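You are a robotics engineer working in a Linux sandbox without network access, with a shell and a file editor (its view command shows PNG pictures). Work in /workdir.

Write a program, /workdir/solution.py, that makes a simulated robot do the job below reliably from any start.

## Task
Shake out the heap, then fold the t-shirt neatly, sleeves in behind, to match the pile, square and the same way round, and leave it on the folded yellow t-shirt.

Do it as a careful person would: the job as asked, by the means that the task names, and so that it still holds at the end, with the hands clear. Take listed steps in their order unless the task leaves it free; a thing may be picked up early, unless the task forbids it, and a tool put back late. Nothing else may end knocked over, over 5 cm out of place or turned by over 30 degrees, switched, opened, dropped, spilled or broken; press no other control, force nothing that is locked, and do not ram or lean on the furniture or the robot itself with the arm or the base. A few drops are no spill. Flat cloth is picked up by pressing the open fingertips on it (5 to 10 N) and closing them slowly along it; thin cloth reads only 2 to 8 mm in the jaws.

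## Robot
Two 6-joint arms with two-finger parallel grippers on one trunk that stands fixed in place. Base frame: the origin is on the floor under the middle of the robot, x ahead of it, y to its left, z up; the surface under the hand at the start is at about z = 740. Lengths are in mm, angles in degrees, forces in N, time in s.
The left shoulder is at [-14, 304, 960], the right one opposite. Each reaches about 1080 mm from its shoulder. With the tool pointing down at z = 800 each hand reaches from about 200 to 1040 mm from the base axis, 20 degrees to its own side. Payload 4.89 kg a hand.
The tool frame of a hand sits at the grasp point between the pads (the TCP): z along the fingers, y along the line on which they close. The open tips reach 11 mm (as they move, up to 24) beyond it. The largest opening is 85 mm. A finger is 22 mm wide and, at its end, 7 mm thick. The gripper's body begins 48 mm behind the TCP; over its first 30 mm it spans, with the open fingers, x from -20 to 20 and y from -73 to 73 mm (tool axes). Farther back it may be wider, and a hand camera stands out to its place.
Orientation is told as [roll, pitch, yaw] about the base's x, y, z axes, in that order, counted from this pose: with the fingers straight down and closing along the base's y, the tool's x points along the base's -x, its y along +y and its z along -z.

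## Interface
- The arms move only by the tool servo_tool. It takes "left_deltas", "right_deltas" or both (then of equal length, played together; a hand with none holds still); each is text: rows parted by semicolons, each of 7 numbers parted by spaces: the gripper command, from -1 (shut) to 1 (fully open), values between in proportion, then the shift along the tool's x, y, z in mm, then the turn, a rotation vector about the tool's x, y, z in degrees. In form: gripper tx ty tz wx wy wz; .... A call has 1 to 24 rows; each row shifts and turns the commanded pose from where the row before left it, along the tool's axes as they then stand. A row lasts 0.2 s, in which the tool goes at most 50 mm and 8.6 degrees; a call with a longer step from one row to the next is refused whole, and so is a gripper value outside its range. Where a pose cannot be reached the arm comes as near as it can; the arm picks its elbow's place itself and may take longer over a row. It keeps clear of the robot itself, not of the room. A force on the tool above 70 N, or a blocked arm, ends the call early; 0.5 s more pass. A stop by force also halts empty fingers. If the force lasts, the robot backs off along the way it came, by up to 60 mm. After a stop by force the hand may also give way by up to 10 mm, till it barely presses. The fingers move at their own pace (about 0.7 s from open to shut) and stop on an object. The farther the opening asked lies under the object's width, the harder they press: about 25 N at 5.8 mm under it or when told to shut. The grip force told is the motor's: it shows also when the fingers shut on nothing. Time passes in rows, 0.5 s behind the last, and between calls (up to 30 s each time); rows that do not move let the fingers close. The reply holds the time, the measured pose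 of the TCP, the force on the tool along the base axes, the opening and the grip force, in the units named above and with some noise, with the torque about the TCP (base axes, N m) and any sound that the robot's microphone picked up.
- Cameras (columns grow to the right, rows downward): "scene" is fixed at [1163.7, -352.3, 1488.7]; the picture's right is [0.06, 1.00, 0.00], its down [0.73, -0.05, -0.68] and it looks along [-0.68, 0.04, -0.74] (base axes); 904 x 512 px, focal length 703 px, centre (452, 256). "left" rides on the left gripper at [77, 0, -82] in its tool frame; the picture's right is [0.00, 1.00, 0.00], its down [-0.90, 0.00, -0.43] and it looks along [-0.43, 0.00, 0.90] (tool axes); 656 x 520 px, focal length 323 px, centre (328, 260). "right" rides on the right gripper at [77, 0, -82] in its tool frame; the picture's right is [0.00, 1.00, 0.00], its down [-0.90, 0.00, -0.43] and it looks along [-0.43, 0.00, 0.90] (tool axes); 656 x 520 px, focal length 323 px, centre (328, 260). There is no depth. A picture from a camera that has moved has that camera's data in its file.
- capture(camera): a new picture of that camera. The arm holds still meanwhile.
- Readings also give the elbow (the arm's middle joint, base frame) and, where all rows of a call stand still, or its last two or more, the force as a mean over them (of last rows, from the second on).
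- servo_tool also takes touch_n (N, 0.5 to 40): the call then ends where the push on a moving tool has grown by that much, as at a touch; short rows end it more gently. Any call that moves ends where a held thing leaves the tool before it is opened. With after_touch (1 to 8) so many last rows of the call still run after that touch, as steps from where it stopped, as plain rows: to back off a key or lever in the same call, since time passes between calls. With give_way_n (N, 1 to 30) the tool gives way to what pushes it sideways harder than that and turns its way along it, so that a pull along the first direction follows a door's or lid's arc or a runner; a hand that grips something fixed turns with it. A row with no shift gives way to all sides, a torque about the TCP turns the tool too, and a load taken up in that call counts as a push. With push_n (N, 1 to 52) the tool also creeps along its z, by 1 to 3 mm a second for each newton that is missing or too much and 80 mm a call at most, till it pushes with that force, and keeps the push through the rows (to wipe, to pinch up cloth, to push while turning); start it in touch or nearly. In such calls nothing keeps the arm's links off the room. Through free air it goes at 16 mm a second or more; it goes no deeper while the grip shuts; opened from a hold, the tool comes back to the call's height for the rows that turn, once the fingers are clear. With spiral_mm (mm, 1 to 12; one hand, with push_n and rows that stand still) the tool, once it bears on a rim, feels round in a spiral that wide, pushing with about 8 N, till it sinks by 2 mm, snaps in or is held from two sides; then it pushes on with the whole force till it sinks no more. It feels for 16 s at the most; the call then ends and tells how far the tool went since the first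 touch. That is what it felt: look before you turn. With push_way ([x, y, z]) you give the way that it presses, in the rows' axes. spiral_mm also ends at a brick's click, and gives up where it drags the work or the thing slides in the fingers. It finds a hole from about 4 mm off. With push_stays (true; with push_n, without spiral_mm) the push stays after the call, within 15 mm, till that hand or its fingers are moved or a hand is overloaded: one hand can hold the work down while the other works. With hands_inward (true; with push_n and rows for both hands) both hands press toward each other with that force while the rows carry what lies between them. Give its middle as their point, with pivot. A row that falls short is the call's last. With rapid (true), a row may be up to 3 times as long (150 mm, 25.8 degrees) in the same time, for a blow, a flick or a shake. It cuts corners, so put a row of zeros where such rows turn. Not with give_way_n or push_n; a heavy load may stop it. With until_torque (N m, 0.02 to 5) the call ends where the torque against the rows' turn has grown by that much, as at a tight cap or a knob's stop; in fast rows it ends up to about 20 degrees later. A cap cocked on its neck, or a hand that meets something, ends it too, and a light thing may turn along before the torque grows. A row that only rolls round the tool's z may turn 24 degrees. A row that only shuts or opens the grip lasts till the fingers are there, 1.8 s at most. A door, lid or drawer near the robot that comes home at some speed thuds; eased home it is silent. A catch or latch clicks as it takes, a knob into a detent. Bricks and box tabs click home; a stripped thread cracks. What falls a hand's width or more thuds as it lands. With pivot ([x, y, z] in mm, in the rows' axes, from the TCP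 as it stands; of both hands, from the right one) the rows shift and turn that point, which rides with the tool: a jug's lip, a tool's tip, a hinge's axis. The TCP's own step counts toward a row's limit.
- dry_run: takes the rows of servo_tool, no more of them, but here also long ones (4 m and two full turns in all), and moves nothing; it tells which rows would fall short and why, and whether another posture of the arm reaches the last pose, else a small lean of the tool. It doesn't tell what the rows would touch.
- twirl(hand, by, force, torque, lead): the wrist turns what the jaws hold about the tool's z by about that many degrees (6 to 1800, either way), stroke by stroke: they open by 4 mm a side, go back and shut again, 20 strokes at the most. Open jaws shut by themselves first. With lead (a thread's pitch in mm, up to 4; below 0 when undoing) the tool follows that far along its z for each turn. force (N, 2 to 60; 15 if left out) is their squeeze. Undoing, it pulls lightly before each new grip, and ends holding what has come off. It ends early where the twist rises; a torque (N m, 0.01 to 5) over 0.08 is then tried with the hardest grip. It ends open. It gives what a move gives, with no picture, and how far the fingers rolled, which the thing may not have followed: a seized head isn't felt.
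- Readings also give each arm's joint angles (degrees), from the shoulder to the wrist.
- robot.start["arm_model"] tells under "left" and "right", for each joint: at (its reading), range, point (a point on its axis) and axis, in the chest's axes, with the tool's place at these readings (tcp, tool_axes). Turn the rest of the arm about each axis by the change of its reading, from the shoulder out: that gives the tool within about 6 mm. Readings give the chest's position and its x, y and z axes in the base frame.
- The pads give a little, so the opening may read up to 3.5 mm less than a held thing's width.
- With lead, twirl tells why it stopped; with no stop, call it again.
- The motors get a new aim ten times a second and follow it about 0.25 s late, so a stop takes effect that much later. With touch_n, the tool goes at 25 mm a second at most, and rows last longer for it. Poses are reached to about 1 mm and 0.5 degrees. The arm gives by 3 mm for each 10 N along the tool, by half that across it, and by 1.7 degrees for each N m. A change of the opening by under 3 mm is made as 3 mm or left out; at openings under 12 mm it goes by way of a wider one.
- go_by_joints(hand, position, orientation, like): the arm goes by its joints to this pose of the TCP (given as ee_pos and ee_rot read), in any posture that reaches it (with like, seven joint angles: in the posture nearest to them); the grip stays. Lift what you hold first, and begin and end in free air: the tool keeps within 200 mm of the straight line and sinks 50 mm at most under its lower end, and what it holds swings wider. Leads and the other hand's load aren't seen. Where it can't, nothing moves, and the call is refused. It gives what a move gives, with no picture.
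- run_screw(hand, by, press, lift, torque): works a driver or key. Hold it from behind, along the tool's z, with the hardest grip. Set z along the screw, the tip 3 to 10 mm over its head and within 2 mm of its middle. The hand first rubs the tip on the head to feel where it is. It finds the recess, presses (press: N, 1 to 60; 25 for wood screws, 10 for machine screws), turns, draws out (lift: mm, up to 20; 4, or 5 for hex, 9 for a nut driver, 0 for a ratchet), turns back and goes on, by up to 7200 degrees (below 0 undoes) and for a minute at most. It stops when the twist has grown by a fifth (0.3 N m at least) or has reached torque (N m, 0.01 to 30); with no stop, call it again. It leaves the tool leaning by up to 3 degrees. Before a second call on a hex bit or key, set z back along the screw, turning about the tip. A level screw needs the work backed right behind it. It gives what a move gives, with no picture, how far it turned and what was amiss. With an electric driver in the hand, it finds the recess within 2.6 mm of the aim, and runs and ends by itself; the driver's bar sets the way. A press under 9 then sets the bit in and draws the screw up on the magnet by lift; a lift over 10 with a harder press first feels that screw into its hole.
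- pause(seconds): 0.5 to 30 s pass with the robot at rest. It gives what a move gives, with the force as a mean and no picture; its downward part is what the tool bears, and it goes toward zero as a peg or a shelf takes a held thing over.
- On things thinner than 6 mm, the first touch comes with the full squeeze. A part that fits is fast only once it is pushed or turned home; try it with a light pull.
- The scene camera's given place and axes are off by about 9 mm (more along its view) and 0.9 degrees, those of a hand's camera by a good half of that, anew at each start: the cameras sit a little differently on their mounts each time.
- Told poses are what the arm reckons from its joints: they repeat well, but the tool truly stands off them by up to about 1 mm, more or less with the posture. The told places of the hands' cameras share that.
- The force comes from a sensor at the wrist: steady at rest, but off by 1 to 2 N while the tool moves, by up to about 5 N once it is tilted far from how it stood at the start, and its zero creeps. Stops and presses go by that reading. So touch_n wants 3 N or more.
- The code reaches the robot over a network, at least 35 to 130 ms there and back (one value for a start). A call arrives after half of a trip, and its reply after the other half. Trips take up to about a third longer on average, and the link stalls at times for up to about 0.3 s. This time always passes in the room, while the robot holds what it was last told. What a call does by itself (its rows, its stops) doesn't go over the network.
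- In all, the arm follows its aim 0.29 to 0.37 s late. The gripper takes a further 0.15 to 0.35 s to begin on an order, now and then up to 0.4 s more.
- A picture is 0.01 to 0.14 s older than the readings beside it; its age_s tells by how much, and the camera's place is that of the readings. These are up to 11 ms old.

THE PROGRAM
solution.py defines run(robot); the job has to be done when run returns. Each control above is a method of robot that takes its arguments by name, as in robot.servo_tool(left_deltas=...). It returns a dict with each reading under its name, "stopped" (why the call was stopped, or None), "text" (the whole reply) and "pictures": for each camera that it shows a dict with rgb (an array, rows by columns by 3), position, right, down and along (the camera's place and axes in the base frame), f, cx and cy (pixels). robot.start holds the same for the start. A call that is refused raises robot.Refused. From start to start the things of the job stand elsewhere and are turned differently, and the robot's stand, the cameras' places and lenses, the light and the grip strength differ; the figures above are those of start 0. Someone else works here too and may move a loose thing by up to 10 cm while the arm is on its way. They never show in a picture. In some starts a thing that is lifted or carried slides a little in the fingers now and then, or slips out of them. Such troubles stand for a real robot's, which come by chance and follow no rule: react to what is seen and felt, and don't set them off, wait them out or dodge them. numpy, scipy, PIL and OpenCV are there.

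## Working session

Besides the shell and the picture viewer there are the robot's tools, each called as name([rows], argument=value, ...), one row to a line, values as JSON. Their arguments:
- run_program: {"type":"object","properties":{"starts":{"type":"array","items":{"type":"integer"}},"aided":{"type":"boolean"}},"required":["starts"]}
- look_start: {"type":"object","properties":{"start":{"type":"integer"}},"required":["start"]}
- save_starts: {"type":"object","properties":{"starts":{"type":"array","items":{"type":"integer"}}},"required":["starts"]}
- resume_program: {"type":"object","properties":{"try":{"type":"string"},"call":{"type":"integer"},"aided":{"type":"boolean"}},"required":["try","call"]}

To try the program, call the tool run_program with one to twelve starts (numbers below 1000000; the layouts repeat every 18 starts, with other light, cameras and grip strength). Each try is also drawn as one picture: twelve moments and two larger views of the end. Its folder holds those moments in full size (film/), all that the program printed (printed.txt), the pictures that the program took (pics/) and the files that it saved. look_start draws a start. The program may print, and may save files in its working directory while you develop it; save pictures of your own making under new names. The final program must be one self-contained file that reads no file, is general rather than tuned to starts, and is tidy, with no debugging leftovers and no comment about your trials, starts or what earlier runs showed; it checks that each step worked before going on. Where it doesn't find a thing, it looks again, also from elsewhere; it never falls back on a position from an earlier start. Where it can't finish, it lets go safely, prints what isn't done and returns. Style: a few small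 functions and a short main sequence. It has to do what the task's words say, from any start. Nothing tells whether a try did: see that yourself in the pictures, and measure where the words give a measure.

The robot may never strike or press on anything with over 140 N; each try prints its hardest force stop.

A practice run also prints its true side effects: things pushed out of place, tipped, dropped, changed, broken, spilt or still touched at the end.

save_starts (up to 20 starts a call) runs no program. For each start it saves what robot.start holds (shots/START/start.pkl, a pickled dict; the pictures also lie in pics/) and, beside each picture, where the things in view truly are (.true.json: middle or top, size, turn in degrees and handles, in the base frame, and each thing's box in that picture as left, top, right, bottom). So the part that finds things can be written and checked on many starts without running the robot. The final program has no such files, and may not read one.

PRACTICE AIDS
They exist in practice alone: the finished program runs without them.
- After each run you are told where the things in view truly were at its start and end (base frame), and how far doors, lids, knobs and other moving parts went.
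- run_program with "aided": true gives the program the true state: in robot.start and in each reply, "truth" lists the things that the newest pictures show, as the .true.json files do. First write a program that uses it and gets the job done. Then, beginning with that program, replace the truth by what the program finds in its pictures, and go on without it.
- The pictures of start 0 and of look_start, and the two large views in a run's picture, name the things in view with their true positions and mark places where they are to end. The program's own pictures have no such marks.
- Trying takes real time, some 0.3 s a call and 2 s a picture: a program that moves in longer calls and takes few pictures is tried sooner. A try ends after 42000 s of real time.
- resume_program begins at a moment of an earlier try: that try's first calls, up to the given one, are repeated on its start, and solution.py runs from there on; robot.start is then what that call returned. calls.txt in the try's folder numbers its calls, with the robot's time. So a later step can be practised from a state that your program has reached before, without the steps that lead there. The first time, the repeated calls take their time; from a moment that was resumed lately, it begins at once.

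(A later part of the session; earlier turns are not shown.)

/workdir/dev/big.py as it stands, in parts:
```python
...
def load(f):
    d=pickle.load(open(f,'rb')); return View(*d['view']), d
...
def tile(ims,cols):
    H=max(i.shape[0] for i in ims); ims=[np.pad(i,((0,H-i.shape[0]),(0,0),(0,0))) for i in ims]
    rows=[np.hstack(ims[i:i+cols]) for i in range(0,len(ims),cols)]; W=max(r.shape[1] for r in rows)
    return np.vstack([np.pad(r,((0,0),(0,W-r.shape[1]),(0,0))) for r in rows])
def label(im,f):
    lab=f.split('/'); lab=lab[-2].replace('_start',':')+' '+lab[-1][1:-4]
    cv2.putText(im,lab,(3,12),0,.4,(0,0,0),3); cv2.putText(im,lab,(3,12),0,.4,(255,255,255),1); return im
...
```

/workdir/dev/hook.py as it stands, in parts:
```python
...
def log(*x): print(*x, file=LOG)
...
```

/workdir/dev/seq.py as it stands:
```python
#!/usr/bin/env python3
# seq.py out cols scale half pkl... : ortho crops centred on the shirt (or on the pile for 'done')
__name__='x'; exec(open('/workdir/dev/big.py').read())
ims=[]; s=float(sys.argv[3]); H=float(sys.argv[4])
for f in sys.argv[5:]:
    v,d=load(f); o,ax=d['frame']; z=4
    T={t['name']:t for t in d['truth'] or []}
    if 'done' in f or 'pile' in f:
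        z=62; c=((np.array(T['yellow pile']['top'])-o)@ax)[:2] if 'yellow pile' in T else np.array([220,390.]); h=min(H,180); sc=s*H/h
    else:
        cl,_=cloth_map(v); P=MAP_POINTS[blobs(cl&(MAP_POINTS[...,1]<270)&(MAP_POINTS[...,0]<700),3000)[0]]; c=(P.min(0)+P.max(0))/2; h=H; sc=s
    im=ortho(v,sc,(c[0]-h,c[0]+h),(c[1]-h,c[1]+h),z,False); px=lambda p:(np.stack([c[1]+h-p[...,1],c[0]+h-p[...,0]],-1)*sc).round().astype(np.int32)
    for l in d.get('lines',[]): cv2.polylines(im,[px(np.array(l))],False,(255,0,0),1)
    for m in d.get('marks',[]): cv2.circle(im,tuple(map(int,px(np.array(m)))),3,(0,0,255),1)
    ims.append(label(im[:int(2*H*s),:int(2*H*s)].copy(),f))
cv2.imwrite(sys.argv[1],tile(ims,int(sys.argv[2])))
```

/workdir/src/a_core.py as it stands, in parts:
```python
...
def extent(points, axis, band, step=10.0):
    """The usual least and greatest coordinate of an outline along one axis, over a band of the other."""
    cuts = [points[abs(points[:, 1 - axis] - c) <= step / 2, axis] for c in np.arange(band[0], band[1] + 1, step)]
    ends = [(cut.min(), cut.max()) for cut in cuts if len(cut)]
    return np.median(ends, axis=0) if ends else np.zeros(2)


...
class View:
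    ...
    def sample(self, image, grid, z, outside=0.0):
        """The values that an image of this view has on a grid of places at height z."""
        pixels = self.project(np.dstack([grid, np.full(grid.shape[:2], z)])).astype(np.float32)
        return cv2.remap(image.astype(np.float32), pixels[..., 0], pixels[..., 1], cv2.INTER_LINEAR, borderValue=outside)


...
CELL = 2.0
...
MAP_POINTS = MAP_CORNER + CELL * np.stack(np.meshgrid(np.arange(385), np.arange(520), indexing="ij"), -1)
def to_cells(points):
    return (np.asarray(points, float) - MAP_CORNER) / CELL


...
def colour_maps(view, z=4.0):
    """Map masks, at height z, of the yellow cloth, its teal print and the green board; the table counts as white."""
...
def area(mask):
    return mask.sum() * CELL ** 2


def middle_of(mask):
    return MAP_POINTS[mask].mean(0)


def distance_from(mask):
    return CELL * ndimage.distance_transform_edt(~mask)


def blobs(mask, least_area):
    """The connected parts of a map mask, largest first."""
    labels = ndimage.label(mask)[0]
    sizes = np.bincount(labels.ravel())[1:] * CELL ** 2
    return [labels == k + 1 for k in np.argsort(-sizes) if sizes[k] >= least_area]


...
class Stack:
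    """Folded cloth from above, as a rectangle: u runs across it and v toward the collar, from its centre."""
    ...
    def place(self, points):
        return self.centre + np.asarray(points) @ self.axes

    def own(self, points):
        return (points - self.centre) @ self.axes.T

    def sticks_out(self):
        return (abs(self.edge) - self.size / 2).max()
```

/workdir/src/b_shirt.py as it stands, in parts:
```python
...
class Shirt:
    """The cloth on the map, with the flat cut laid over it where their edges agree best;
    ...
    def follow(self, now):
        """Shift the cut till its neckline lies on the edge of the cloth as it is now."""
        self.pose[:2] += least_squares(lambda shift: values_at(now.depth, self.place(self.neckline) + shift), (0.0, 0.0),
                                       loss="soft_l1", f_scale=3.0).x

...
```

View /workdir/dev/v2.png

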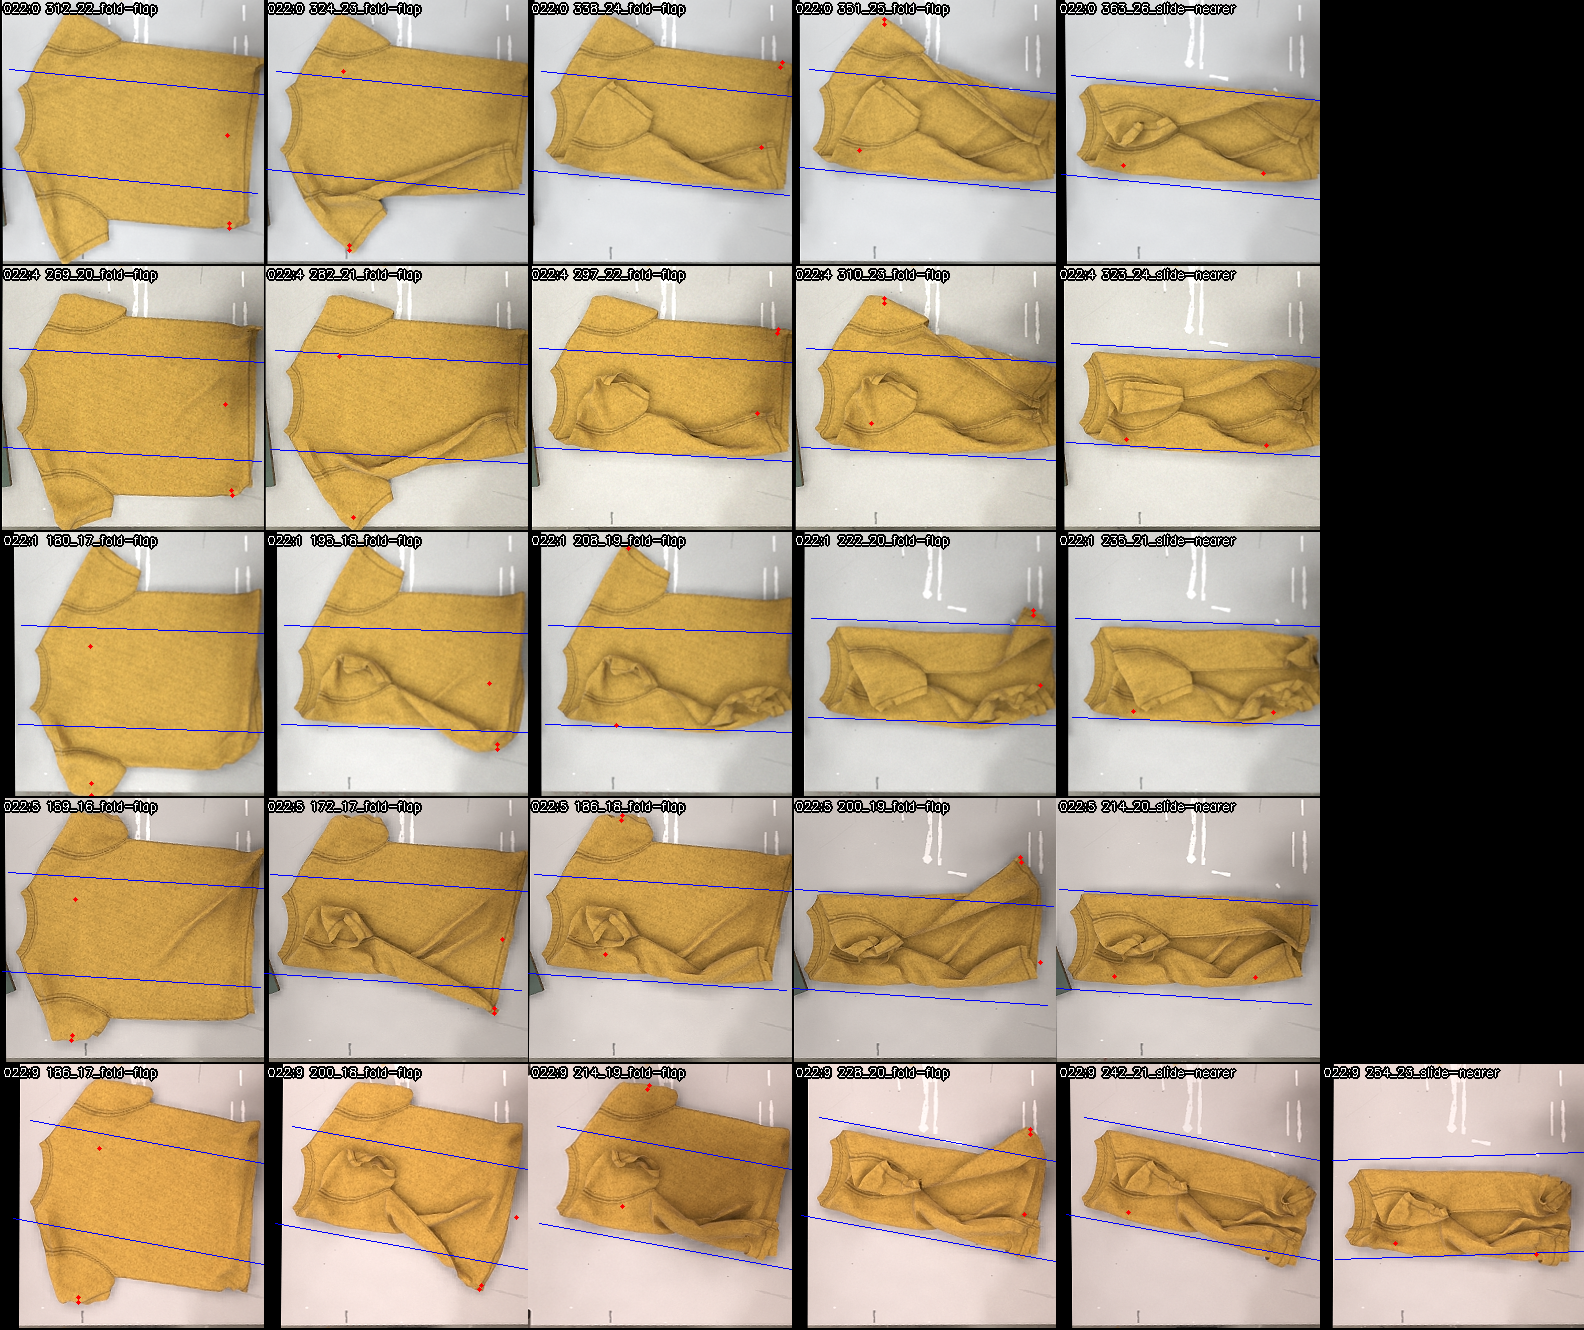

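```bash
cd /workdir && cat dev/big.py | head -40; cat > dev/t8.py <<'E'
import glob,pickle,re,sys,numpy as np
__name__='x'; exec(open('/workdir/dev/big.py').read())
for r in sys.argv[1:]:
    L=open(r+'/log.txt').read(); var=re.search('VARIANT (.*)',L).group(1)
    if not (var.startswith('sleeve') or var[0] in 'A'): continue
    poses=[(np.array(m[0].split(),float),np.array(eval(m[1]))) for m in re.findall(r'pose \[(.*?)\] widths (.*)',L)]
    fs=sorted(glob.glob(r+'/k*fold-flap.pkl')); last=sorted(glob.glob(r+'/k*slide-nearer.pkl'))
    if len(fs)!=4: continue
    def sh(f):
        v,d=load(f); c,p,_=colour_maps(v); c&=MAP_POINTS[...,1]<270; return Shirt(blobs(c,3000)[0],p,c,(0,1)),d
    flat,_=sh(fs[0]); S=[]
    for f in fs+last[:1]:
        s,d=sh(f); flat.follow(s); S.append((flat.own(s.edge),flat.own(np.array(d['marks'][:2]))))
    for k in (1,3):
        e,g=S[k][1]; side=int(np.sign(e[0])); out=side*flat.shape[:,0]; b=flat.shape[:,1]>200; i=np.argmax(out*b)
        res=[side*extent(S[k+1][0],0,(v-5,v+5))[(side+1)//2] for v in (30,110,190,250,300,370)]
        print(r[5:],var[:9],'side',side,'flat tip',out[i].round(),flat.shape[i,1].round(),'edge',(side*e[0]).round(),e[1].round(),'goal',(-side*g[0]).round(),g[1].round(),'hemgoal',(-side*S[k-1][1][1][0]).round(),'body',(side*extent(flat.shape,0,(100,200))[(side+1)//2]).round(),'->',np.round(res))
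E
python3 dev/t8.py runs/022_start{0,4} runs/023_start{6,8,10,12,14,16}
```

```text
#!/usr/bin/env python3
# big.py out cols scale pkl... : ortho pictures with a 50 mm grid (x up, y left)
import sys, pickle, numpy as np, cv2
exec(open('/workdir/dev/core.py').read())
def load(f):
    d=pickle.load(open(f,'rb')); return View(*d['view']), d
def ortho(v,s=1.0,xr=(-30,600),yr=(-360,260),z=4,grid=True):
    X,Y=np.meshgrid(np.arange(xr[1],xr[0],-1/s),np.arange(yr[1],yr[0],-1/s),indexing='ij')
    px=v.project(np.dstack([X,Y,np.full(X.shape,z)])).astype(np.float32); im=cv2.remap(v.rgb,px[...,0],px[...,1],cv2.INTER_CUBIC)[...,::-1].copy()
    if grid:
        for x in range(-1000,1000,50):
            for y in range(-1000,1000,50):
                c=(int((yr[1]-y)*s),int((xr[1]-x)*s)); cv2.circle(im,c,1,(255,0,0),-1)
            if x%100==0:
                cv2.putText(im,str(x),(0,int((xr[1]-x)*s)),0,.35,(200,0,0),1); cv2.putText(im,str(x),(int((yr[1]-x)*s),im.shape[0]-3),0,.35,(200,0,0),1)
    return im
def tile(ims,cols):
    H=max(i.shape[0] for i in ims); ims=[np.pad(i,((0,H-i.shape[0]),(0,0),(0,0))) for i in ims]
    rows=[np.hstack(ims[i:i+cols]) for i in range(0,len(ims),cols)]; W=max(r.shape[1] for r in rows)
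    return np.vstack([np.pad(r,((0,0),(0,W-r.shape[1]),(0,0))) for r in rows])
def label(im,f):
    lab=f.split('/'); lab=lab[-2].replace('_start',':')+' '+lab[-1][1:-4]
    cv2.putText(im,lab,(3,12),0,.4,(0,0,0),3); cv2.putText(im,lab,(3,12),0,.4,(255,255,255),1); return im
if __name__=='__main__':
    cv2.imwrite(sys.argv[1],tile([label(ortho(load(f)[0],float(sys.argv[3])),f) for f in sys.argv[4:]],int(sys.argv[2])))Traceback (most recent call last):
  File "/workdir/dev/t8.py", line 11, in <module>
    flat,_=sh(fs[0]); S=[]
           ~~^^^^^^^
  File "/workdir/dev/t8.py", line 10, in sh
    v,d=load(f); c,p,_=colour_maps(v); c&=MAP_POINTS[...,1]<270; return Shirt(blobs(c,3000)[0],p,c,(0,1)),d
                       ^^^^^^^^^^^
NameError: name 'colour_maps' is not defined
```

```bash
cd /workdir && cat dev/env.py | head -30; sed -i "s#^__name__='x'; exec(open('/workdir/dev/big.py').read())#__name__='x'; exec(open('/workdir/dev/big.py').read()); exec(''.join(open(f).read() for f in sorted(glob.glob('/workdir/src/*.py'))))#" dev/t8.py; python3 dev/t8.py runs/022_start{0,4} runs/023_start{6,8,10,12,14,16}
```

```text
exec(open('/workdir/dev/fake.py').read().split("if __name__")[0])
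import glob
g={}; exec(''.join(open(f).read() for f in sorted(glob.glob('/workdir/src/*.py'))),g); globals().update({k:v for k,v in g.items() if k not in('K','DOWN')})
f=Fake(0); a=Arms(f); a.axes=turn_z(-45.); a.origin=a.axes@np.array([582.,0,740]); a.wide=False
def Q(h,p,R):
    return K[h].ik(a.origin+a.axes@p,a.axes@R,np.array({'left':[-30,60,60,150,90,0],'right':[-20,20,90,160,90,0]}[h],float),300)
def cl(L,R):
    (ql,el),(qr,er)=Q('left',*L[:2]),Q('right',*R[:2]); return '%4.0f%s'%(clearance(ql,qr),'!' if max(el,er)>1 or not a.reaches('left',*L[:2]) or not a.reaches('right',*R[:2]) else ' ')
022_start0 A 0 side -1 flat tip 251.0 318.0 edge 221.0 286.0 goal 100.0 329.0 hemgoal 10.0 body 161.0 -> [83. 83. 85. 83. 81. 76.]
022_start0 A 0 side 1 flat tip 205.0 347.0 edge 194.0 322.0 goal 48.0 345.0 hemgoal 8.0 body 158.0 -> [88. 95. 94. 88. 83. 80.]
022_start4 A 1 side -1 flat tip 238.0 327.0 edge 232.0 288.0 goal 85.0 332.0 hemgoal 9.0 body 162.0 -> [81. 86. 87. 88. 89. 83.]
022_start4 A 1 side 1 flat tip 194.0 327.0 edge 188.0 312.0 goal 40.0 325.0 hemgoal 7.0 body 158.0 -> [74. 74. 74. 73. 74. 76.]
023_start6 sleeve -1 side -1 flat tip 205.0 349.0 edge 190.0 310.0 goal 33.0 342.0 hemgoal -2.0 body 157.0 -> [71. 81. 88. 89. 84. 84.]
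023_start6 sleeve -1 side 1 flat tip 204.0 317.0 edge 181.0 279.0 goal 38.0 310.0 hemgoal -2.0 body 158.0 -> [82. 92. 92. 80. 77. 76.]
023_start8 sleeve 1  side 1 flat tip 222.0 322.0 edge 193.0 284.0 goal 66.0 317.0 hemgoal 11.0 body 155.0 -> [79. 85. 88. 83. 77. 73.]
023_start8 sleeve 1  side -1 flat tip 239.0 326.0 edge 199.0 273.0 goal 83.0 326.0 hemgoal 11.0 body 156.0 -> [77. 78. 80. 77. 79. 73.]
023_start10 sleeve -1 side -1 flat tip 210.0 348.0 edge 183.0 306.0 goal 30.0 330.0 hemgoal -1.0 body 165.0 -> [ 92.  92. 102. 103.  98.  81.]
023_start10 sleeve -1 side 1 flat tip 230.0 336.0 edge 213.0 292.0 goal 59.0 332.0 hemgoal -7.0 body 157.0 -> [ 94.  99. 101.  99.  99.  96.]
023_start12 sleeve 1  side 1 flat tip 195.0 355.0 edge 180.0 314.0 goal 18.0 330.0 hemgoal -6.0 body 157.0 -> [79. 84. 91. 93. 91. 85.]
023_start12 sleeve 1  side -1 flat tip 218.0 304.0 edge 204.0 276.0 goal 52.0 305.0 hemgoal -3.0 body 158.0 -> [92. 93. 99. 95. 91. 79.]
023_start14 sleeve -1 side -1 flat tip 211.0 354.0 edge 188.0 311.0 goal 34.0 340.0 hemgoal -1.0 body 165.0 -> [109. 103. 106. 103.  97.  87.]
023_start14 sleeve -1 side 1 flat tip 246.0 301.0 edge 221.0 262.0 goal 75.0 314.0 hemgoal -8.0 body 160.0 -> [84. 82. 82. 80. 85. 91.]
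023_start16 sleeve 1  side 1 flat tip 223.0 297.0 edge 211.0 262.0 goal 56.0 311.0 hemgoal -6.0 body 155.0 -> [96. 88. 93. 95. 91. 95.]
023_start16 sleeve 1  side -1 flat tip 202.0 353.0 edge 187.0 314.0 goal 30.0 349.0 hemgoal -8.0 body 154.0 -> [76. 84. 93. 99. 98. 90.]
```

```bash
cd /workdir && grep -h "SHIRT\|taut\|^lay\|TROUBLE" runs/023_start11/log.txt | cut -c1-150; echo; for r in runs/02[23]_start*; do grep -H "NECK" $r/log.txt | grep -v "HEM\|FLAT" | sed 's/runs\///; s/\/log.txt//'; done; cat > dev/t9.py <<'E'
import glob,pickle,re,sys,numpy as np
__name__='x'; exec(open('/workdir/dev/big.py').read()); exec(''.join(open(f).read() for f in sorted(glob.glob('/workdir/src/*.py'))))
for r in sys.argv[1:]:
    fs=sorted(glob.glob(r+'/k*find-pile.pkl')); o=[]
    for f in (fs[0],fs[-1]):
        v,d=load(f); c,p,b=colour_maps(v,41); part=[q for q in blobs(c,8000) if area(b&(distance_from(q)<20))>1500][0]
        o.append((v.origin[:2],middle_of(part),np.sqrt(area(part))))
    D=o[1][0]-o[0][0]; k=1-(o[1][1]-o[0][1])@D/(D@D)
    print(r[5:],np.linalg.norm(D).round(),'k %.3f size %.1f %.1f corrected %.1f'%(k,o[0][2],o[1][2],o[1][2]/k))
E
python3 dev/t9.py runs/023_start* runs/022_start{0,1,2,3,4,5}
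```

```text
SHIRT A29 hem0.0 side0.0 top0.56    
SHIRT A65 hem0.0 side0.0 top0.61 UP1224   
taut 509       #39 t=70.5 wall=546 | l [ 24.  41. 430.] F[-1.4 -2.1 -1.5] w2.7 | r [ 475. -198.  430.] F[-1.   1.4 -0.4] w4.1
lay ((-10, -80), (92, np.float64(195.0)), 355)
SHIRT A108 hem1.0 side1.0 top0.00 UP1268 HEM  
SHIRT A60 hem0.0 side0.0 top0.00 UP800   
taut 507       #62 t=115.3 wall=934 | l [ 24.  41. 430.] F[-1.2 -2.7 -0.9] w2.4 | r [ 472. -197.  431.] F[-1.6  1.3 -0.7] w4.1
lay ((-10, -80), (92, np.float64(195.0)), 355)
SHIRT A74 hem0.0 side0.0 top0.61 UP548  NECK 
taut 314       #76 t=145.9 wall=1246 | l [ 24.  40. 430.] F[-1.  -2.5 -1.1] w4.8 | r [ 302. -107.  431.] F[-1.5  0.6  0. ] w3.7
lay ((-10, -80), (92, np.float64(195.0)), 355)
SHIRT A103 hem0.0 side0.0 top0.72   NECK 
SHIRT A90 hem0.0 side0.0 top0.44    
SHIRT A85 hem0.2 side0.0 top0.00    
SHIRT A81 hem0.0 side0.0 top0.50    
TROUBLE Trouble the left hand does not reach the t-shirt ['take_two', 'lay_by_corners', 'spread', 'attempt']
SHIRT A81 hem0.0 side0.0 top0.50    
SHIRT A55 hem0.0 side0.0 top0.11 UP36   
taut 517       #125 t=248.2 wall=2214 | l [ 24.  40. 431.] F[-0.7 -2.3 -1.5] w2.7 | r [ 481. -203.  431.] F[-1.   0.8 -0.5] w4.8
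lay ((-10, -80), (92, np.float64(195.0)), 355)
SHIRT A67 hem0.0 side0.0 top0.78 UP360   
SHIRT A50 hem0.0 side0.0 top0.00    
SHIRT A61 hem0.0 side0.0 top0.50    

022_start0:SHIRT A70 hem0.0 side0.0 top0.72   NECK 
022_start0:SHIRT A93 hem0.0 side0.0 top0.94   NECK 
022_start0:SHIRT A100 hem0.0 side0.0 top1.00 UP1276  NECK 
022_start1:SHIRT A98 hem0.0 side0.0 top0.94 UP1284  NECK 
022_start10:SHIRT A104 hem0.0 side0.1 top0.67 UP952  NECK 
022_start10:SHIRT A94 hem0.0 side0.0 top0.89 UP560  NECK 
022_start11:SHIRT A76 hem0.0 side0.0 top0.67 UP1220  NECK 
022_start11:SHIRT A101 hem0.0 side0.0 top0.94 UP920  NECK 
022_start11:SHIRT A103 hem0.0 side0.0 top1.00 UP864  NECK 
022_start2:SHIRT A85 hem0.0 side0.0 top0.94 UP1108  NECK 
022_start2:SHIRT A127 hem0.0 side0.7 top1.00   NECK 
022_start3:SHIRT A93 hem0.0 side0.0 top1.00 UP676  NECK 
022_start4:SHIRT A97 hem0.0 side0.0 top1.00 UP476  NECK 
022_start4:SHIRT A125 hem0.0 side0.8 top0.94   NECK 
022_start4:SHIRT A123 hem0.0 side0.8 top1.00   NECK 
022_start5:SHIRT A82 hem0.0 side0.0 top1.00   NECK 
022_start6:SHIRT A83 hem0.0 side0.0 top0.89   NECK 
022_start6:SHIRT A84 hem0.0 side0.0 top1.00   NECK 
022_start7:SHIRT A100 hem0.0 side0.0 top1.00 UP1444  NECK 
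022_start7:SHIRT A125 hem0.0 side0.7 top1.00   NECK 
022_start7:SHIRT A99 hem0.0 side0.0 top1.00   NECK 
022_start8:SHIRT A83 hem0.0 side0.0 top1.00   NECK 
022_start8:SHIRT A90 hem0.0 side0.0 top1.00   NECK 
022_start9:SHIRT A92 hem0.0 side0.0 top1.00 UP36  NECK 
023_start10:SHIRT A95 hem0.0 side0.0 top1.00   NECK 
023_start10:SHIRT A95 hem0.0 side0.0 top1.00   NECK 
023_start10:SHIRT A91 hem0.0 side0.0 top1.00 UP1032  NECK 
023_start10:SHIRT A86 hem0.0 side0.0 top1.00 UP832  NECK 
023_start11:SHIRT A74 hem0.0 side0.0 top0.61 UP548  NECK 
023_start11:SHIRT A103 hem0.0 side0.0 top0.72   NECK 
023_start12:SHIRT A80 hem0.0 side0.0 top1.00 UP1012  NECK 
023_start12:SHIRT A78 hem0.0 side0.0 top1.00 UP960  NECK 
023_start13:SHIRT A76 hem0.0 side0.0 top1.00 UP824  NECK 
023_start14:SHIRT A98 hem0.0 side0.0 top0.94 UP652  NECK 
023_start15:SHIRT A93 hem0.0 side0.0 top1.00 UP1024  NECK 
023_start15:SHIRT A100 hem0.0 side0.1 top0.94 UP1080  NECK 
023_start16:SHIRT A85 hem0.0 side0.0 top0.94 UP904  NECK 
023_start17:SHIRT A91 hem0.0 side0.0 top0.61   NECK 
023_start17:SHIRT A98 hem0.0 side0.0 top1.00 UP1344  NECK 
023_start6:SHIRT A89 hem0.0 side0.0 top1.00 UP1148  NECK 
023_start7:SHIRT A93 hem0.0 side0.0 top1.00   NECK 
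023_start7:SHIRT A87 hem0.0 side0.0 top0.94   NECK 
023_start8:SHIRT A80 hem0.0 side0.0 top0.94   NECK 
023_start8:SHIRT A91 hem0.0 side0.0 top0.89 UP1132  NECK 
023_start8:SHIRT A89 hem0.0 side0.0 top0.94 UP888  NECK 
023_start9:SHIRT A75 hem0.0 side0.0 top0.94   NECK 
023_start10 95.0 k 1.023 size 196.8 197.7 corrected 193.3
023_start11 101.0 k 1.008 size 193.9 194.8 corrected 193.2
023_start12 123.0 k 0.974 size 189.3 193.9 corrected 199.1
023_start13 102.0 k 0.984 size 189.9 189.8 corrected 193.0
023_start14 107.0 k 0.998 size 195.3 198.5 corrected 199.0
023_start15 95.0 k 1.013 size 195.0 196.9 corrected 194.4
023_start16 74.0 k 0.993 size 193.6 193.8 corrected 195.2
023_start17 98.0 k 1.001 size 192.3 193.6 corrected 193.5
023_start6 99.0 k 0.993 size 191.2 192.1 corrected 193.4
023_start7 81.0 k 1.010 size 192.2 193.0 corrected 191.1
023_start8 98.0 k 0.990 size 191.3 191.4 corrected 193.2
023_start9 113.0 k 0.999 size 193.6 193.3 corrected 193.5
022_start0 81.0 k 1.009 size 194.5 195.1 corrected 193.3
022_start1 67.0 k 1.001 size 193.4 194.5 corrected 194.3
022_start2 95.0 k 0.999 size 191.9 192.7 corrected 192.8
022_start3 85.0 k 1.000 size 192.9 193.5 corrected 193.5
022_start4 66.0 k 1.000 size 193.8 194.3 corrected 194.2
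022_start5 77.0 k 1.014 size 195.4 196.5 corrected 193.7
```

```bash
cd /workdir && cat > dev/t10.py <<'E'
import glob,pickle,re,sys,numpy as np
__name__='x'; exec(open('/workdir/dev/big.py').read()); exec(''.join(open(f).read() for f in sorted(glob.glob('/workdir/src/*.py'))))
def st(f,z):
    v,d=load(f); c,p,b=colour_maps(v,z); part=[q for q in blobs(c,8000) if area(b&(distance_from(q)<20))>1000][0]; p&=part
    return Stack(part,p,(1,0)),v,d
ims=[]
for r in sys.argv[2:]:
    fs=sorted(glob.glob(r+'/k*lies-neatly.pkl'))
    if not fs: continue
    pile,v0,_=st(sorted(glob.glob(r+'/k*find-pile.pkl'))[-1],41); now,v,d=st(fs[-1],60)
    pr=colour_maps(v,80)[1]&now.mask
    P=pile.own(MAP_POINTS[colour_maps(v0,50)[1]&pile.mask]); Q=pile.own(MAP_POINTS[pr]) if pr.any() else np.zeros((2,2))
    shade=v.sample(np.log(cv2.GaussianBlur(v.rgb[...,0].astype(np.float32),(0,0),2.0)+5),MAP_POINTS,80)
    g=np.hypot(*np.gradient(shade,CELL))*100
    own=now.own(MAP_POINTS); tip=pile.place(Q[Q[:,1].argmax()]); neck=tip+90*pile.ahead
    reg=(distance_from(~now.mask)>22)&(distance_from(pr)>13)&(np.linalg.norm(MAP_POINTS-neck,axis=-1)>70)&~((abs(own[...,0]-now.own(middle_of(pr) if pr.any() else now.centre)[0])<16)&(own[...,1]<-40))
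    e=pile.own(now.edge)
    print('%-12s'%r[5:],'size',now.size.round(),'lims',e.min(0).round(),e.max(0).round(),'out %2.0f'%now.sticks_out(),'pile tip %3.0f'%P[:,1].max(),'tip %3.0f u %3.0f area %4.0f'%(Q[:,1].max(),Q[:,0].mean(),area(pr)),'g',[int(area(reg&(g>t))) for t in (1.0,1.4,2)])
    im=v.sample(v.rgb,MAP_POINTS,80)[...,::-1].astype(np.uint8).copy(); im[~reg]=im[~reg]*0.8; im[reg&(g>1.0)]=(255,0,0); im[reg&(g>1.4)]=(0,0,255)
    c=to_cells(pile.centre).astype(int); im=cv2.resize(im[c[0]-75:c[0]+75,c[1]-70:c[1]+70][::-1,::-1],None,fx=1.8,fy=1.8); ims.append(label(im,fs[-1]))
cv2.imwrite(sys.argv[1],tile(ims,7))
E
python3 dev/t10.py dev/v.png runs/023_start* runs/022_start*
```

```text
023_start10  size [223. 234.] lims [ 203. -417.] [ 465. -164.] out  7 pile tip -14 tip  10 u  -2 area 1436 g [284, 4, 0]
023_start12  size [196. 240.] lims [ 330. -259.] [593. -32.] out 10 pile tip -15 tip -18 u -10 area 1456 g [608, 188, 32]
023_start13  size [193. 231.] lims [ 301. -228.] [545. -13.] out  4 pile tip -14 tip -40 u  11 area  716 g [2456, 1516, 908]
023_start14  size [212. 232.] lims [ 332. -206.] [592.  37.] out  5 pile tip -12 tip   1 u -12 area 1524 g [528, 0, 0]
023_start15  size [195. 230.] lims [ 159. -458.] [ 418. -225.] out  9 pile tip -15 tip -15 u  -0 area 1040 g [2128, 1196, 460]
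023_start16  size [217. 223.] lims [ 274. -207.] [524.  24.] out  9 pile tip -15 tip -25 u -11 area  792 g [1072, 384, 216]
023_start17  size [188. 240.] lims [ 309. -282.] [553. -72.] out 12 pile tip -14 tip   2 u   9 area  856 g [3496, 2312, 1088]
023_start6   size [186. 225.] lims [ 334. -180.] [594.  53.] out  5 pile tip -14 tip  -1 u -12 area 1532 g [124, 0, 0]
023_start8   size [179. 222.] lims [ 296. -238.] [523. -46.] out  6 pile tip -14 tip   0 u   1 area 1280 g [236, 0, 0]
022_start0   size [206. 221.] lims [ 224. -336.] [ 463. -113.] out  8 pile tip -14 tip  -6 u   7 area 1368 g [588, 20, 0]
022_start1   size [188. 220.] lims [ 215. -376.] [ 440. -161.] out 13 pile tip -14 tip -36 u  -8 area  872 g [788, 392, 212]
022_start10  size [190. 226.] lims [ 210. -399.] [ 454. -182.] out 14 pile tip -15 tip -27 u -12 area 1208 g [852, 276, 32]
022_start11  size [203. 225.] lims [ 257. -370.] [ 487. -148.] out 11 pile tip -15 tip -16 u  11 area 1456 g [188, 40, 0]
022_start2   size [184. 219.] lims [ 259. -363.] [ 486. -147.] out 20 pile tip -13 tip -37 u  -5 area 1164 g [1552, 628, 380]
022_start3   size [194. 218.] lims [ 297. -232.] [541. -10.] out  4 pile tip -13 tip -12 u   5 area 1288 g [848, 248, 8]
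022_start4   size [198. 225.] lims [ 210. -342.] [ 457. -129.] out  9 pile tip -13 tip -22 u  -7 area 1248 g [780, 320, 100]
022_start5   size [209. 226.] lims [ 156. -452.] [ 397. -196.] out 17 pile tip -13 tip -10 u  -4 area 1356 g [288, 8, 0]
022_start6   size [192. 225.] lims [ 336. -184.] [589.  52.] out 11 pile tip -14 tip -29 u   1 area  944 g [900, 352, 100]
022_start9   size [187. 211.] lims [ 312. -251.] [534. -54.] out  4 pile tip -17 tip -16 u  -3 area 1064 g [1636, 824, 448]
```

View /workdir/dev/v.png

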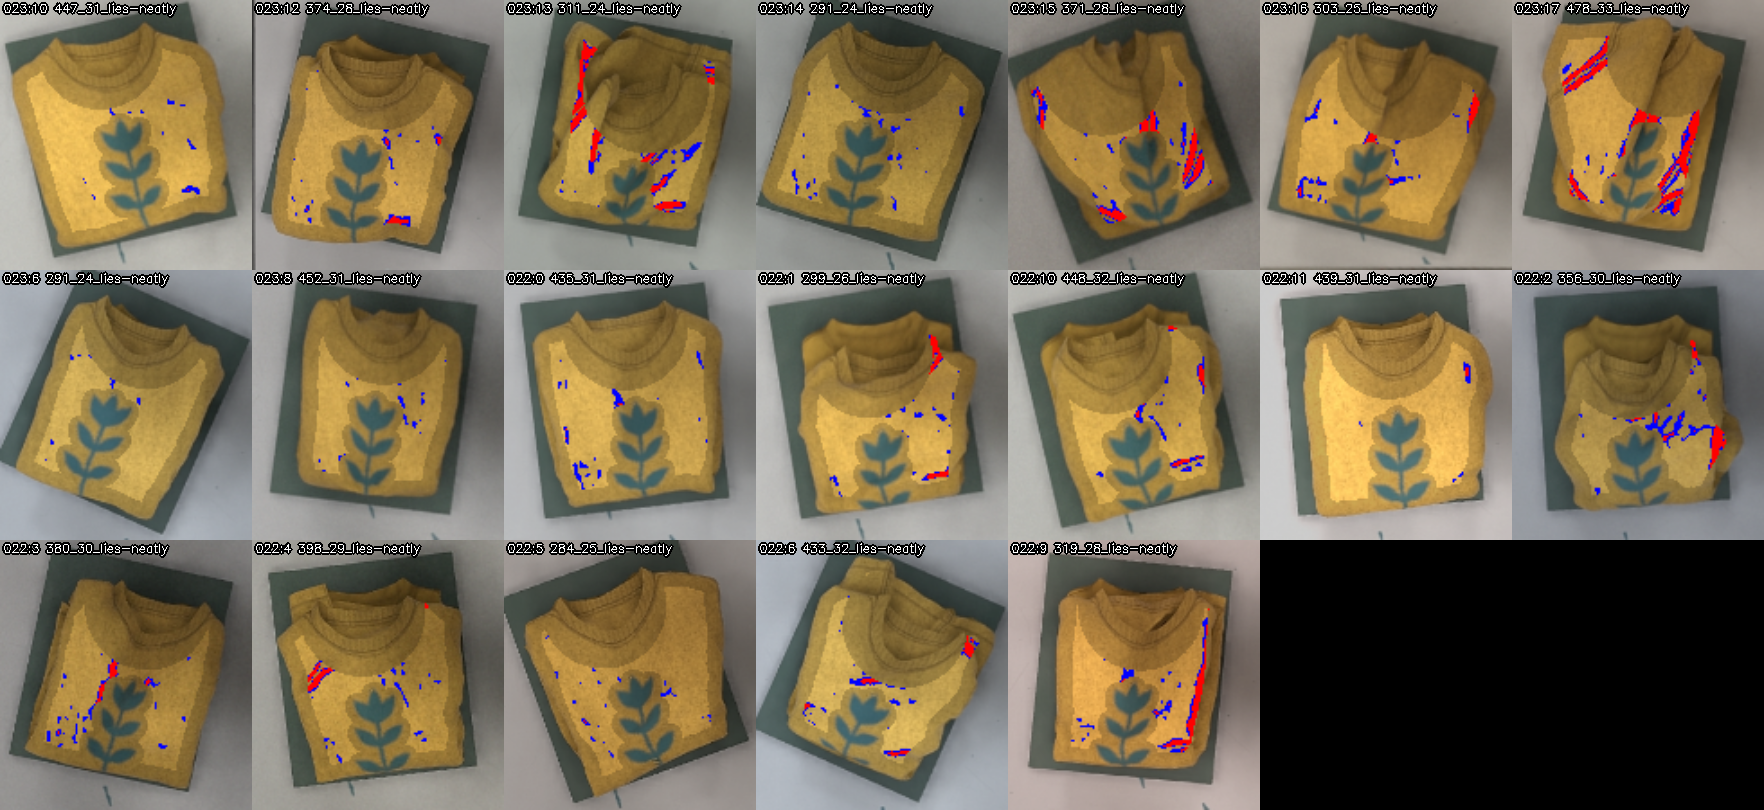

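```bash
cd /workdir && python3 dev/seq.py dev/v.png 4 0.9 250 runs/023_start{9,13,17,6,8,12,14}/k*fold-in-half.pkl; for s in 9 13 17 6 8 10 12 14 15 16; do echo == $s; sed -n '/look fold_in_half/,/look see_packet/p' runs/023_start$s/log.txt | grep -v "STACK" | cut -c1-220; done
```

```text
== 9
look fold_in_half #135 t=244.6 wall=2209 | l [-130.  200.  260.] F[-0.9  0.6 -0.8] w85.3 | r [175. -61. 429.] F[ 0.2  0.2 -0.4] w85.3
      TRUE hem [[152.0, -207.0, 17.0], [76.0, -129.0, 2.0]] slv [[132.0, 45.0, 26.0], [146.0, 114.0, 14.0]] neck [138.0, 193.0, 3.0] open 0.45 top 56
pinched        #139 t=251.9 wall=2272 | l [ 81. 184.  31.] F[-0.9 -0.4  3.7] w1.5 | r [215. 184.  29.] F[-0.6 -0.9  4.2] w2.4
TROUBLE Trouble the cloth slipped out of a hand ['check_hold', 'fold_in_half', 'until_gripped', 'fold']
trouble        #140 t=254.8 wall=2311 | l [ 81. 336. 155.] F[-0.9  0.1 -0.2] w0.4 | r [216. 334. 154.] F[-0.1 -0.3 -1.2] w2.4
== 13
look fold_in_half #127 t=245.3 wall=2254 | l [-129.  200.  261.] F[-0.6 -0.3  0.2] w85.2 | r [175. -62. 430.] F[-0.9 -0.8  0.5] w84.8
      TRUE hem [[178.0, -223.0, 13.0], [141.0, -215.0, 20.0]] slv [[141.0, 69.0, 21.0], [204.0, 81.0, 26.0]] neck [149.0, 192.0, 2.0] open 0.45 top 43
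   #131 servo_tool ['hooked', 'pinch', 'hooked'] rows 2 took 6.1  
pinched        #131 t=257.5 wall=2376 | l [ 91. 191.  30.] F[-0.7 -0.7  4. ] w2.0 | r [207. 182.  29.] F[-1.3 -2.5  6.8] w1.2
look attempt   #137 t=271.9 wall=2525 | l [-129.  201.  259.] F[-0.8 -0.1  0.4] w85.2 | r [182. 333. 400.] F[-0.3 -0.7 -0.4] w85.2
      TRUE hem [[140.0, -77.0, 13.0], [102.0, -71.0, 17.0]] slv [[149.0, 74.0, 17.0], [181.0, 95.0, 17.0]] neck [109.0, -6.0, 28.0] open 0.25 top 60
look see_packet #139 t=274.2 wall=2527 | l [-130.  200.  261.] F[-0.6  0.1  0.3] w85.2 | r [175. -62. 330.] F[-0.5 -0.9  0.1] w85.2
== 17
look fold_in_half #213 t=413.5 wall=3381 | l [-130.  200.  259.] F[ 0.8  0.6 -0.2] w85.1 | r [177. -62. 430.] F[-0.2  0.2  1.4] w85.1
      TRUE hem [[191.0, -205.0, 33.0], [126.0, -216.0, 29.0]] slv [[167.0, 68.0, 22.0], [208.0, 110.0, 19.0]] neck [163.0, 184.0, 2.0] open 0.48 top 40
TROUBLE Missed the fingers closed on nothing ['pinch', 'fold_in_half', 'until_gripped', 'fold']
trouble        #219 t=425.4 wall=3457 | l [ 75. 163. 101.] F[ 1.1  0.5 -0.3] w50.0 | r [222. 184. 101.] F[ 0.2 -0.4  1.4] w50.0
look fold_in_half #221 t=427.7 wall=3460 | l [-129.  199.  261.] F[ 0.9  0.6 -0.2] w85.1 | r [176.  63. 430.] F[ 0.4 -0.8  1.7] w84.8
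      TRUE hem [[198.0, -191.0, 33.0], [134.0, -206.0, 29.0]] slv [[170.0, 78.0, 21.0], [211.0, 120.0, 19.0]] neck [162.0, 193.0, 2.0] open 0.49 top 39
   #225 servo_tool ['hooked', 'pinch', 'hooked'] rows 2 took 5.9  
pinched        #225 t=439.5 wall=3533 | l [ 85. 161.  30.] F[ 0.8 -0.4  2.6] w4.3 | r [221. 184.  29.] F[ 0.6 -1.1  7.8] w2.3
look attempt   #231 t=451.5 wall=3621 | l [-130.  200.  260.] F[ 0.4 -0.2 -1.2] w85.1 | r [243. 333. 400.] F[-0.   0.3  1.3] w84.8
      TRUE hem [[177.0, -47.0, 11.0], [127.0, -51.0, 10.0]] slv [[136.0, -4.0, 17.0], [189.0, 68.0, 23.0]] neck [155.0, -88.0, 3.0] open 0.26 top 47
look see_packet #233 t=454.6 wall=3623 | l [-130.  200.  260.] F[ 1.1  0.6 -0.6] w85.1 | r [176. -61. 329.] F[-0.1  0.5  1.8] w84.8
== 6
look fold_in_half #127 t=233.7 wall=2141 | l [-129.  200.  259.] F[0.3 0.1 0.2] w84.8 | r [176. -61. 429.] F[0.1 0.4 1. ] w85.2
      TRUE hem [[177.0, -213.0, 12.0], [170.0, -198.0, 11.0]] slv [[141.0, 134.0, 19.0], [162.0, 76.0, 25.0]] neck [166.0, 193.0, 4.0] open 0.45 top 53
pinched        #131 t=241.5 wall=2222 | l [ 90. 180.  31.] F[ 0.6 -1.1  4.1] w3.2 | r [230. 179.  29.] F[-0.4 -0.1  7.9] w3.2
look attempt   #137 t=255.1 wall=2421 | l [-130.  200.  262.] F[ 0.4 -0.6 -0.3] w85.2 | r [236. 336. 400.] F[ 0.5  0.4 -0.6] w85.2
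      TRUE hem [[160.0, -41.0, 8.0], [155.0, -24.0, 9.0]] slv [[136.0, -6.0, 10.0], [231.0, 52.0, 13.0]] neck [185.0, -89.0, 3.0] open 0.26 top 42
look see_packet #139 t=257.3 wall=2423 | l [-130.  199.  260.] F[0.4 0.3 0.3] w85.2 | r [177. -62. 329.] F[-0.3  1.3  0.2] w85.2
== 8
look fold_in_half #209 t=406.2 wall=3357 | l [-130.  200.  261.] F[ 1.1  0.4 -0.2] w85.1 | r [175. -62. 430.] F[ 0.1 -0.2 -0.3] w85.1
      TRUE hem [[136.0, -210.0, 14.0], [81.0, -146.0, 28.0]] slv [[212.0, 109.0, 21.0], [140.0, 96.0, 17.0]] neck [164.0, 193.0, 5.0] open 0.47 top 31
pinched        #213 t=414.6 wall=3406 | l [ 89. 176.  31.] F[1.3 1.2 3.5] w2.3 | r [222. 189.  29.] F[ 1.1 -0.7  7.1] w3.2
look attempt   #219 t=427.1 wall=3495 | l [-129.  200.  261.] F[ 1.1  0.4 -0.1] w85.1 | r [182. 329. 399.] F[-0.4 -0.6 -0.6] w84.9
      TRUE hem [[138.0, -49.0, 12.0], [86.0, 13.0, 25.0]] slv [[143.0, 84.0, 13.0], [156.0, 12.0, 20.0]] neck [163.0, -96.0, 17.0] open 0.24 top 55
look see_packet #221 t=429.3 wall=3497 | l [-130.  200.  260.] F[ 1.3  0.6 -0.4] w85.1 | r [176. -63. 329.] F[ 0.1 -0.4  0.4] w84.9
== 10
look fold_in_half #203 t=389.6 wall=3104 | l [-130.  200.  261.] F[-0.8 -0.2 -0.6] w85.1 | r [177. -63. 430.] F[-0.8 -0.1  0.9] w85.1
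      TRUE hem [[161.0, -216.0, 28.0], [90.0, -157.0, 33.0]] slv [[92.0, 100.0, 23.0], [158.0, 95.0, 28.0]] neck [159.0, 177.0, 3.0] open 0.51 top 36
pinched        #207 t=397.3 wall=3148 | l [ 63. 150.  32.] F[-0.6 -1.4  3.8] w1.9 | r [242. 166.  29.] F[-0.1 -0.5  7.2] w3.2
look attempt   #213 t=409.4 wall=3230 | l [-131.  200.  261.] F[-0.8 -1.3  0.1] w85.1 | r [199. 331. 400.] F[-0.1 -0.3  0.8] w85.1
      TRUE hem [[145.0, -37.0, 22.0], [74.0, 8.0, 25.0]] slv [[95.0, -16.0, 9.0], [241.0, -1.0, 2.0]] neck [169.0, -98.0, 3.0] open 0.29 top 43
look see_packet #215 t=412.2 wall=3232 | l [-130.  200.  260.] F[-1.1 -0.9 -0.3] w85.1 | r [178. -63. 329.] F[-0.5  0.4  0.7] w85.1
== 12
look fold_in_half #167 t=316.4 wall=2739 | l [-131.  201.  260.] F[-0.   0.8 -1.3] w85.0 | r [174. -62. 430.] F[-1.1  0.1 -0.7] w85.0
      TRUE hem [[159.0, -202.0, 11.0], [82.0, -149.0, 22.0]] slv [[181.0, 85.0, 15.0], [244.0, 131.0, 14.0]] neck [150.0, 194.0, 7.0] open 0.49 top 40
pinched        #171 t=323.9 wall=2790 | l [ 73. 179.  30.] F[1.1 0.5 3.9] w3.1 | r [228. 181.  29.] F[ 0.5 -1.1  6.7] w2.7
look attempt   #177 t=337.9 wall=2909 | l [-129.  201.  260.] F[ 0.4  0.7 -0.1] w85.0 | r [235. 356. 400.] F[-1.4 -0.3 -0.5] w85.0
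      TRUE hem [[145.0, -30.0, 10.0], [73.0, 0.0, 24.0]] slv [[145.0, 18.0, 12.0], [245.0, 28.0, 5.0]] neck [176.0, -97.0, 2.0] open 0.28 top 41
look see_packet #179 t=340.1 wall=2911 | l [-130.  200.  261.] F[1.4 0.6 0.1] w85.0 | r [175. -62. 328.] F[-0.8 -0.   0. ] w85.0
== 14
look fold_in_half #127 t=235.9 wall=2029 | l [-129.  200.  261.] F[-2.  -0.7 -1.1] w85.0 | r [175. -62. 430.] F[ 0.  -0.8 -0.2] w85.0
      TRUE hem [[236.0, -115.0, 18.0], [72.0, -145.0, 27.0]] slv [[137.0, 130.0, 16.0], [122.0, 92.0, 22.0]] neck [160.0, 196.0, 4.0] open 0.5 top 40
pinched        #131 t=243.5 wall=2105 | l [ 83. 187.  31.] F[-2.1 -1.1  2.1] w2.4 | r [239. 181.  30.] F[-0.4 -1.3  6.3] w3.5
look attempt   #137 t=255.6 wall=2248 | l [-131.  199.  261.] F[-1.6 -0.8 -1.3] w85.0 | r [214. 346. 400.] F[-0.3 -0.8 -0.2] w85.0
      TRUE hem [[242.0, 42.0, 16.0], [78.0, 4.0, 19.0]] slv [[112.0, 61.0, 9.0], [214.0, 31.0, 21.0]] neck [171.0, -98.0, 3.0] open 0.29 top 40
look see_packet #139 t=257.8 wall=2250 | l [-130.  200.  260.] F[-2.2 -0.6 -1.4] w85.0 | r [174. -62. 330.] F[ 0.1 -0.6 -0.2] w85.0
== 15
look fold_in_half #167 t=320.1 wall=2712 | l [-129.  199.  261.] F[ 0.5  0.1 -0.2] w84.8 | r [176. -62. 430.] F[ 0.1 -0.1 -0.2] w85.2
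      TRUE hem [[142.0, -206.0, 15.0], [92.0, -174.0, 29.0]] slv [[197.0, 82.0, 14.0], [173.0, 98.0, 24.0]] neck [175.0, 192.0, 2.0] open 0.47 top 36
pinched        #171 t=328.8 wall=2775 | l [ 89. 182.  29.] F[1.9 0.6 2.9] w3.2 | r [242. 175.  29.] F[-0.6 -0.9  8.4] w3.6
look attempt   #177 t=343.5 wall=2894 | l [-130.  197.  261.] F[ 0.8  0.5 -0.3] w85.2 | r [222. 331. 400.] F[-0.1 -0.4  0. ] w85.2
      TRUE hem [[128.0, -49.0, 9.0], [90.0, -23.0, 15.0]] slv [[207.0, 14.0, 23.0], [240.0, 57.0, 13.0]] neck [184.0, -82.0, 3.0] open 0.27 top 39
look see_packet #179 t=346.6 wall=2897 | l [-130.  200.  260.] F[ 1.3  0.1 -0.2] w85.2 | r [174. -61. 331.] F[ 0.4 -0.1 -0.5] w85.2
== 16
look fold_in_half #135 t=245.5 wall=2063 | l [-130.  201.  259.] F[-0.4  0.1 -1.2] w85.1 | r [176. -63. 429.] F[-0.3  0.6 -0.8] w85.1
      TRUE hem [[251.0, -159.0, 15.0], [96.0, -166.0, 30.0]] slv [[129.0, 145.0, 20.0], [128.0, 91.0, 12.0]] neck [165.0, 193.0, 5.0] open 0.51 top 38
pinched        #139 t=252.8 wall=2131 | l [ 78. 180.  30.] F[-0.8  0.3  1.9] w2.6 | r [245. 169.  29.] F[-0.4 -1.1  7.7] w1.9
look attempt   #145 t=264.6 wall=2266 | l [-129.  200.  259.] F[-0.6 -0.1 -2.2] w85.1 | r [178. 296. 399.] F[ 0.3 -0.  -0.2] w85.1
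      TRUE hem [[241.0, -3.0, 5.0], [89.0, -21.0, 17.0]] slv [[64.0, 72.0, 20.0], [158.0, 50.0, 12.0]] neck [184.0, -87.0, 3.0] open 0.27 top 52
look see_packet #147 t=267.2 wall=2268 | l [-130.  200.  261.] F[-0.8 -0.3 -1.4] w85.1 | r [176. -61. 328.] F[-0.3  0.  -0.3] w85.1
```

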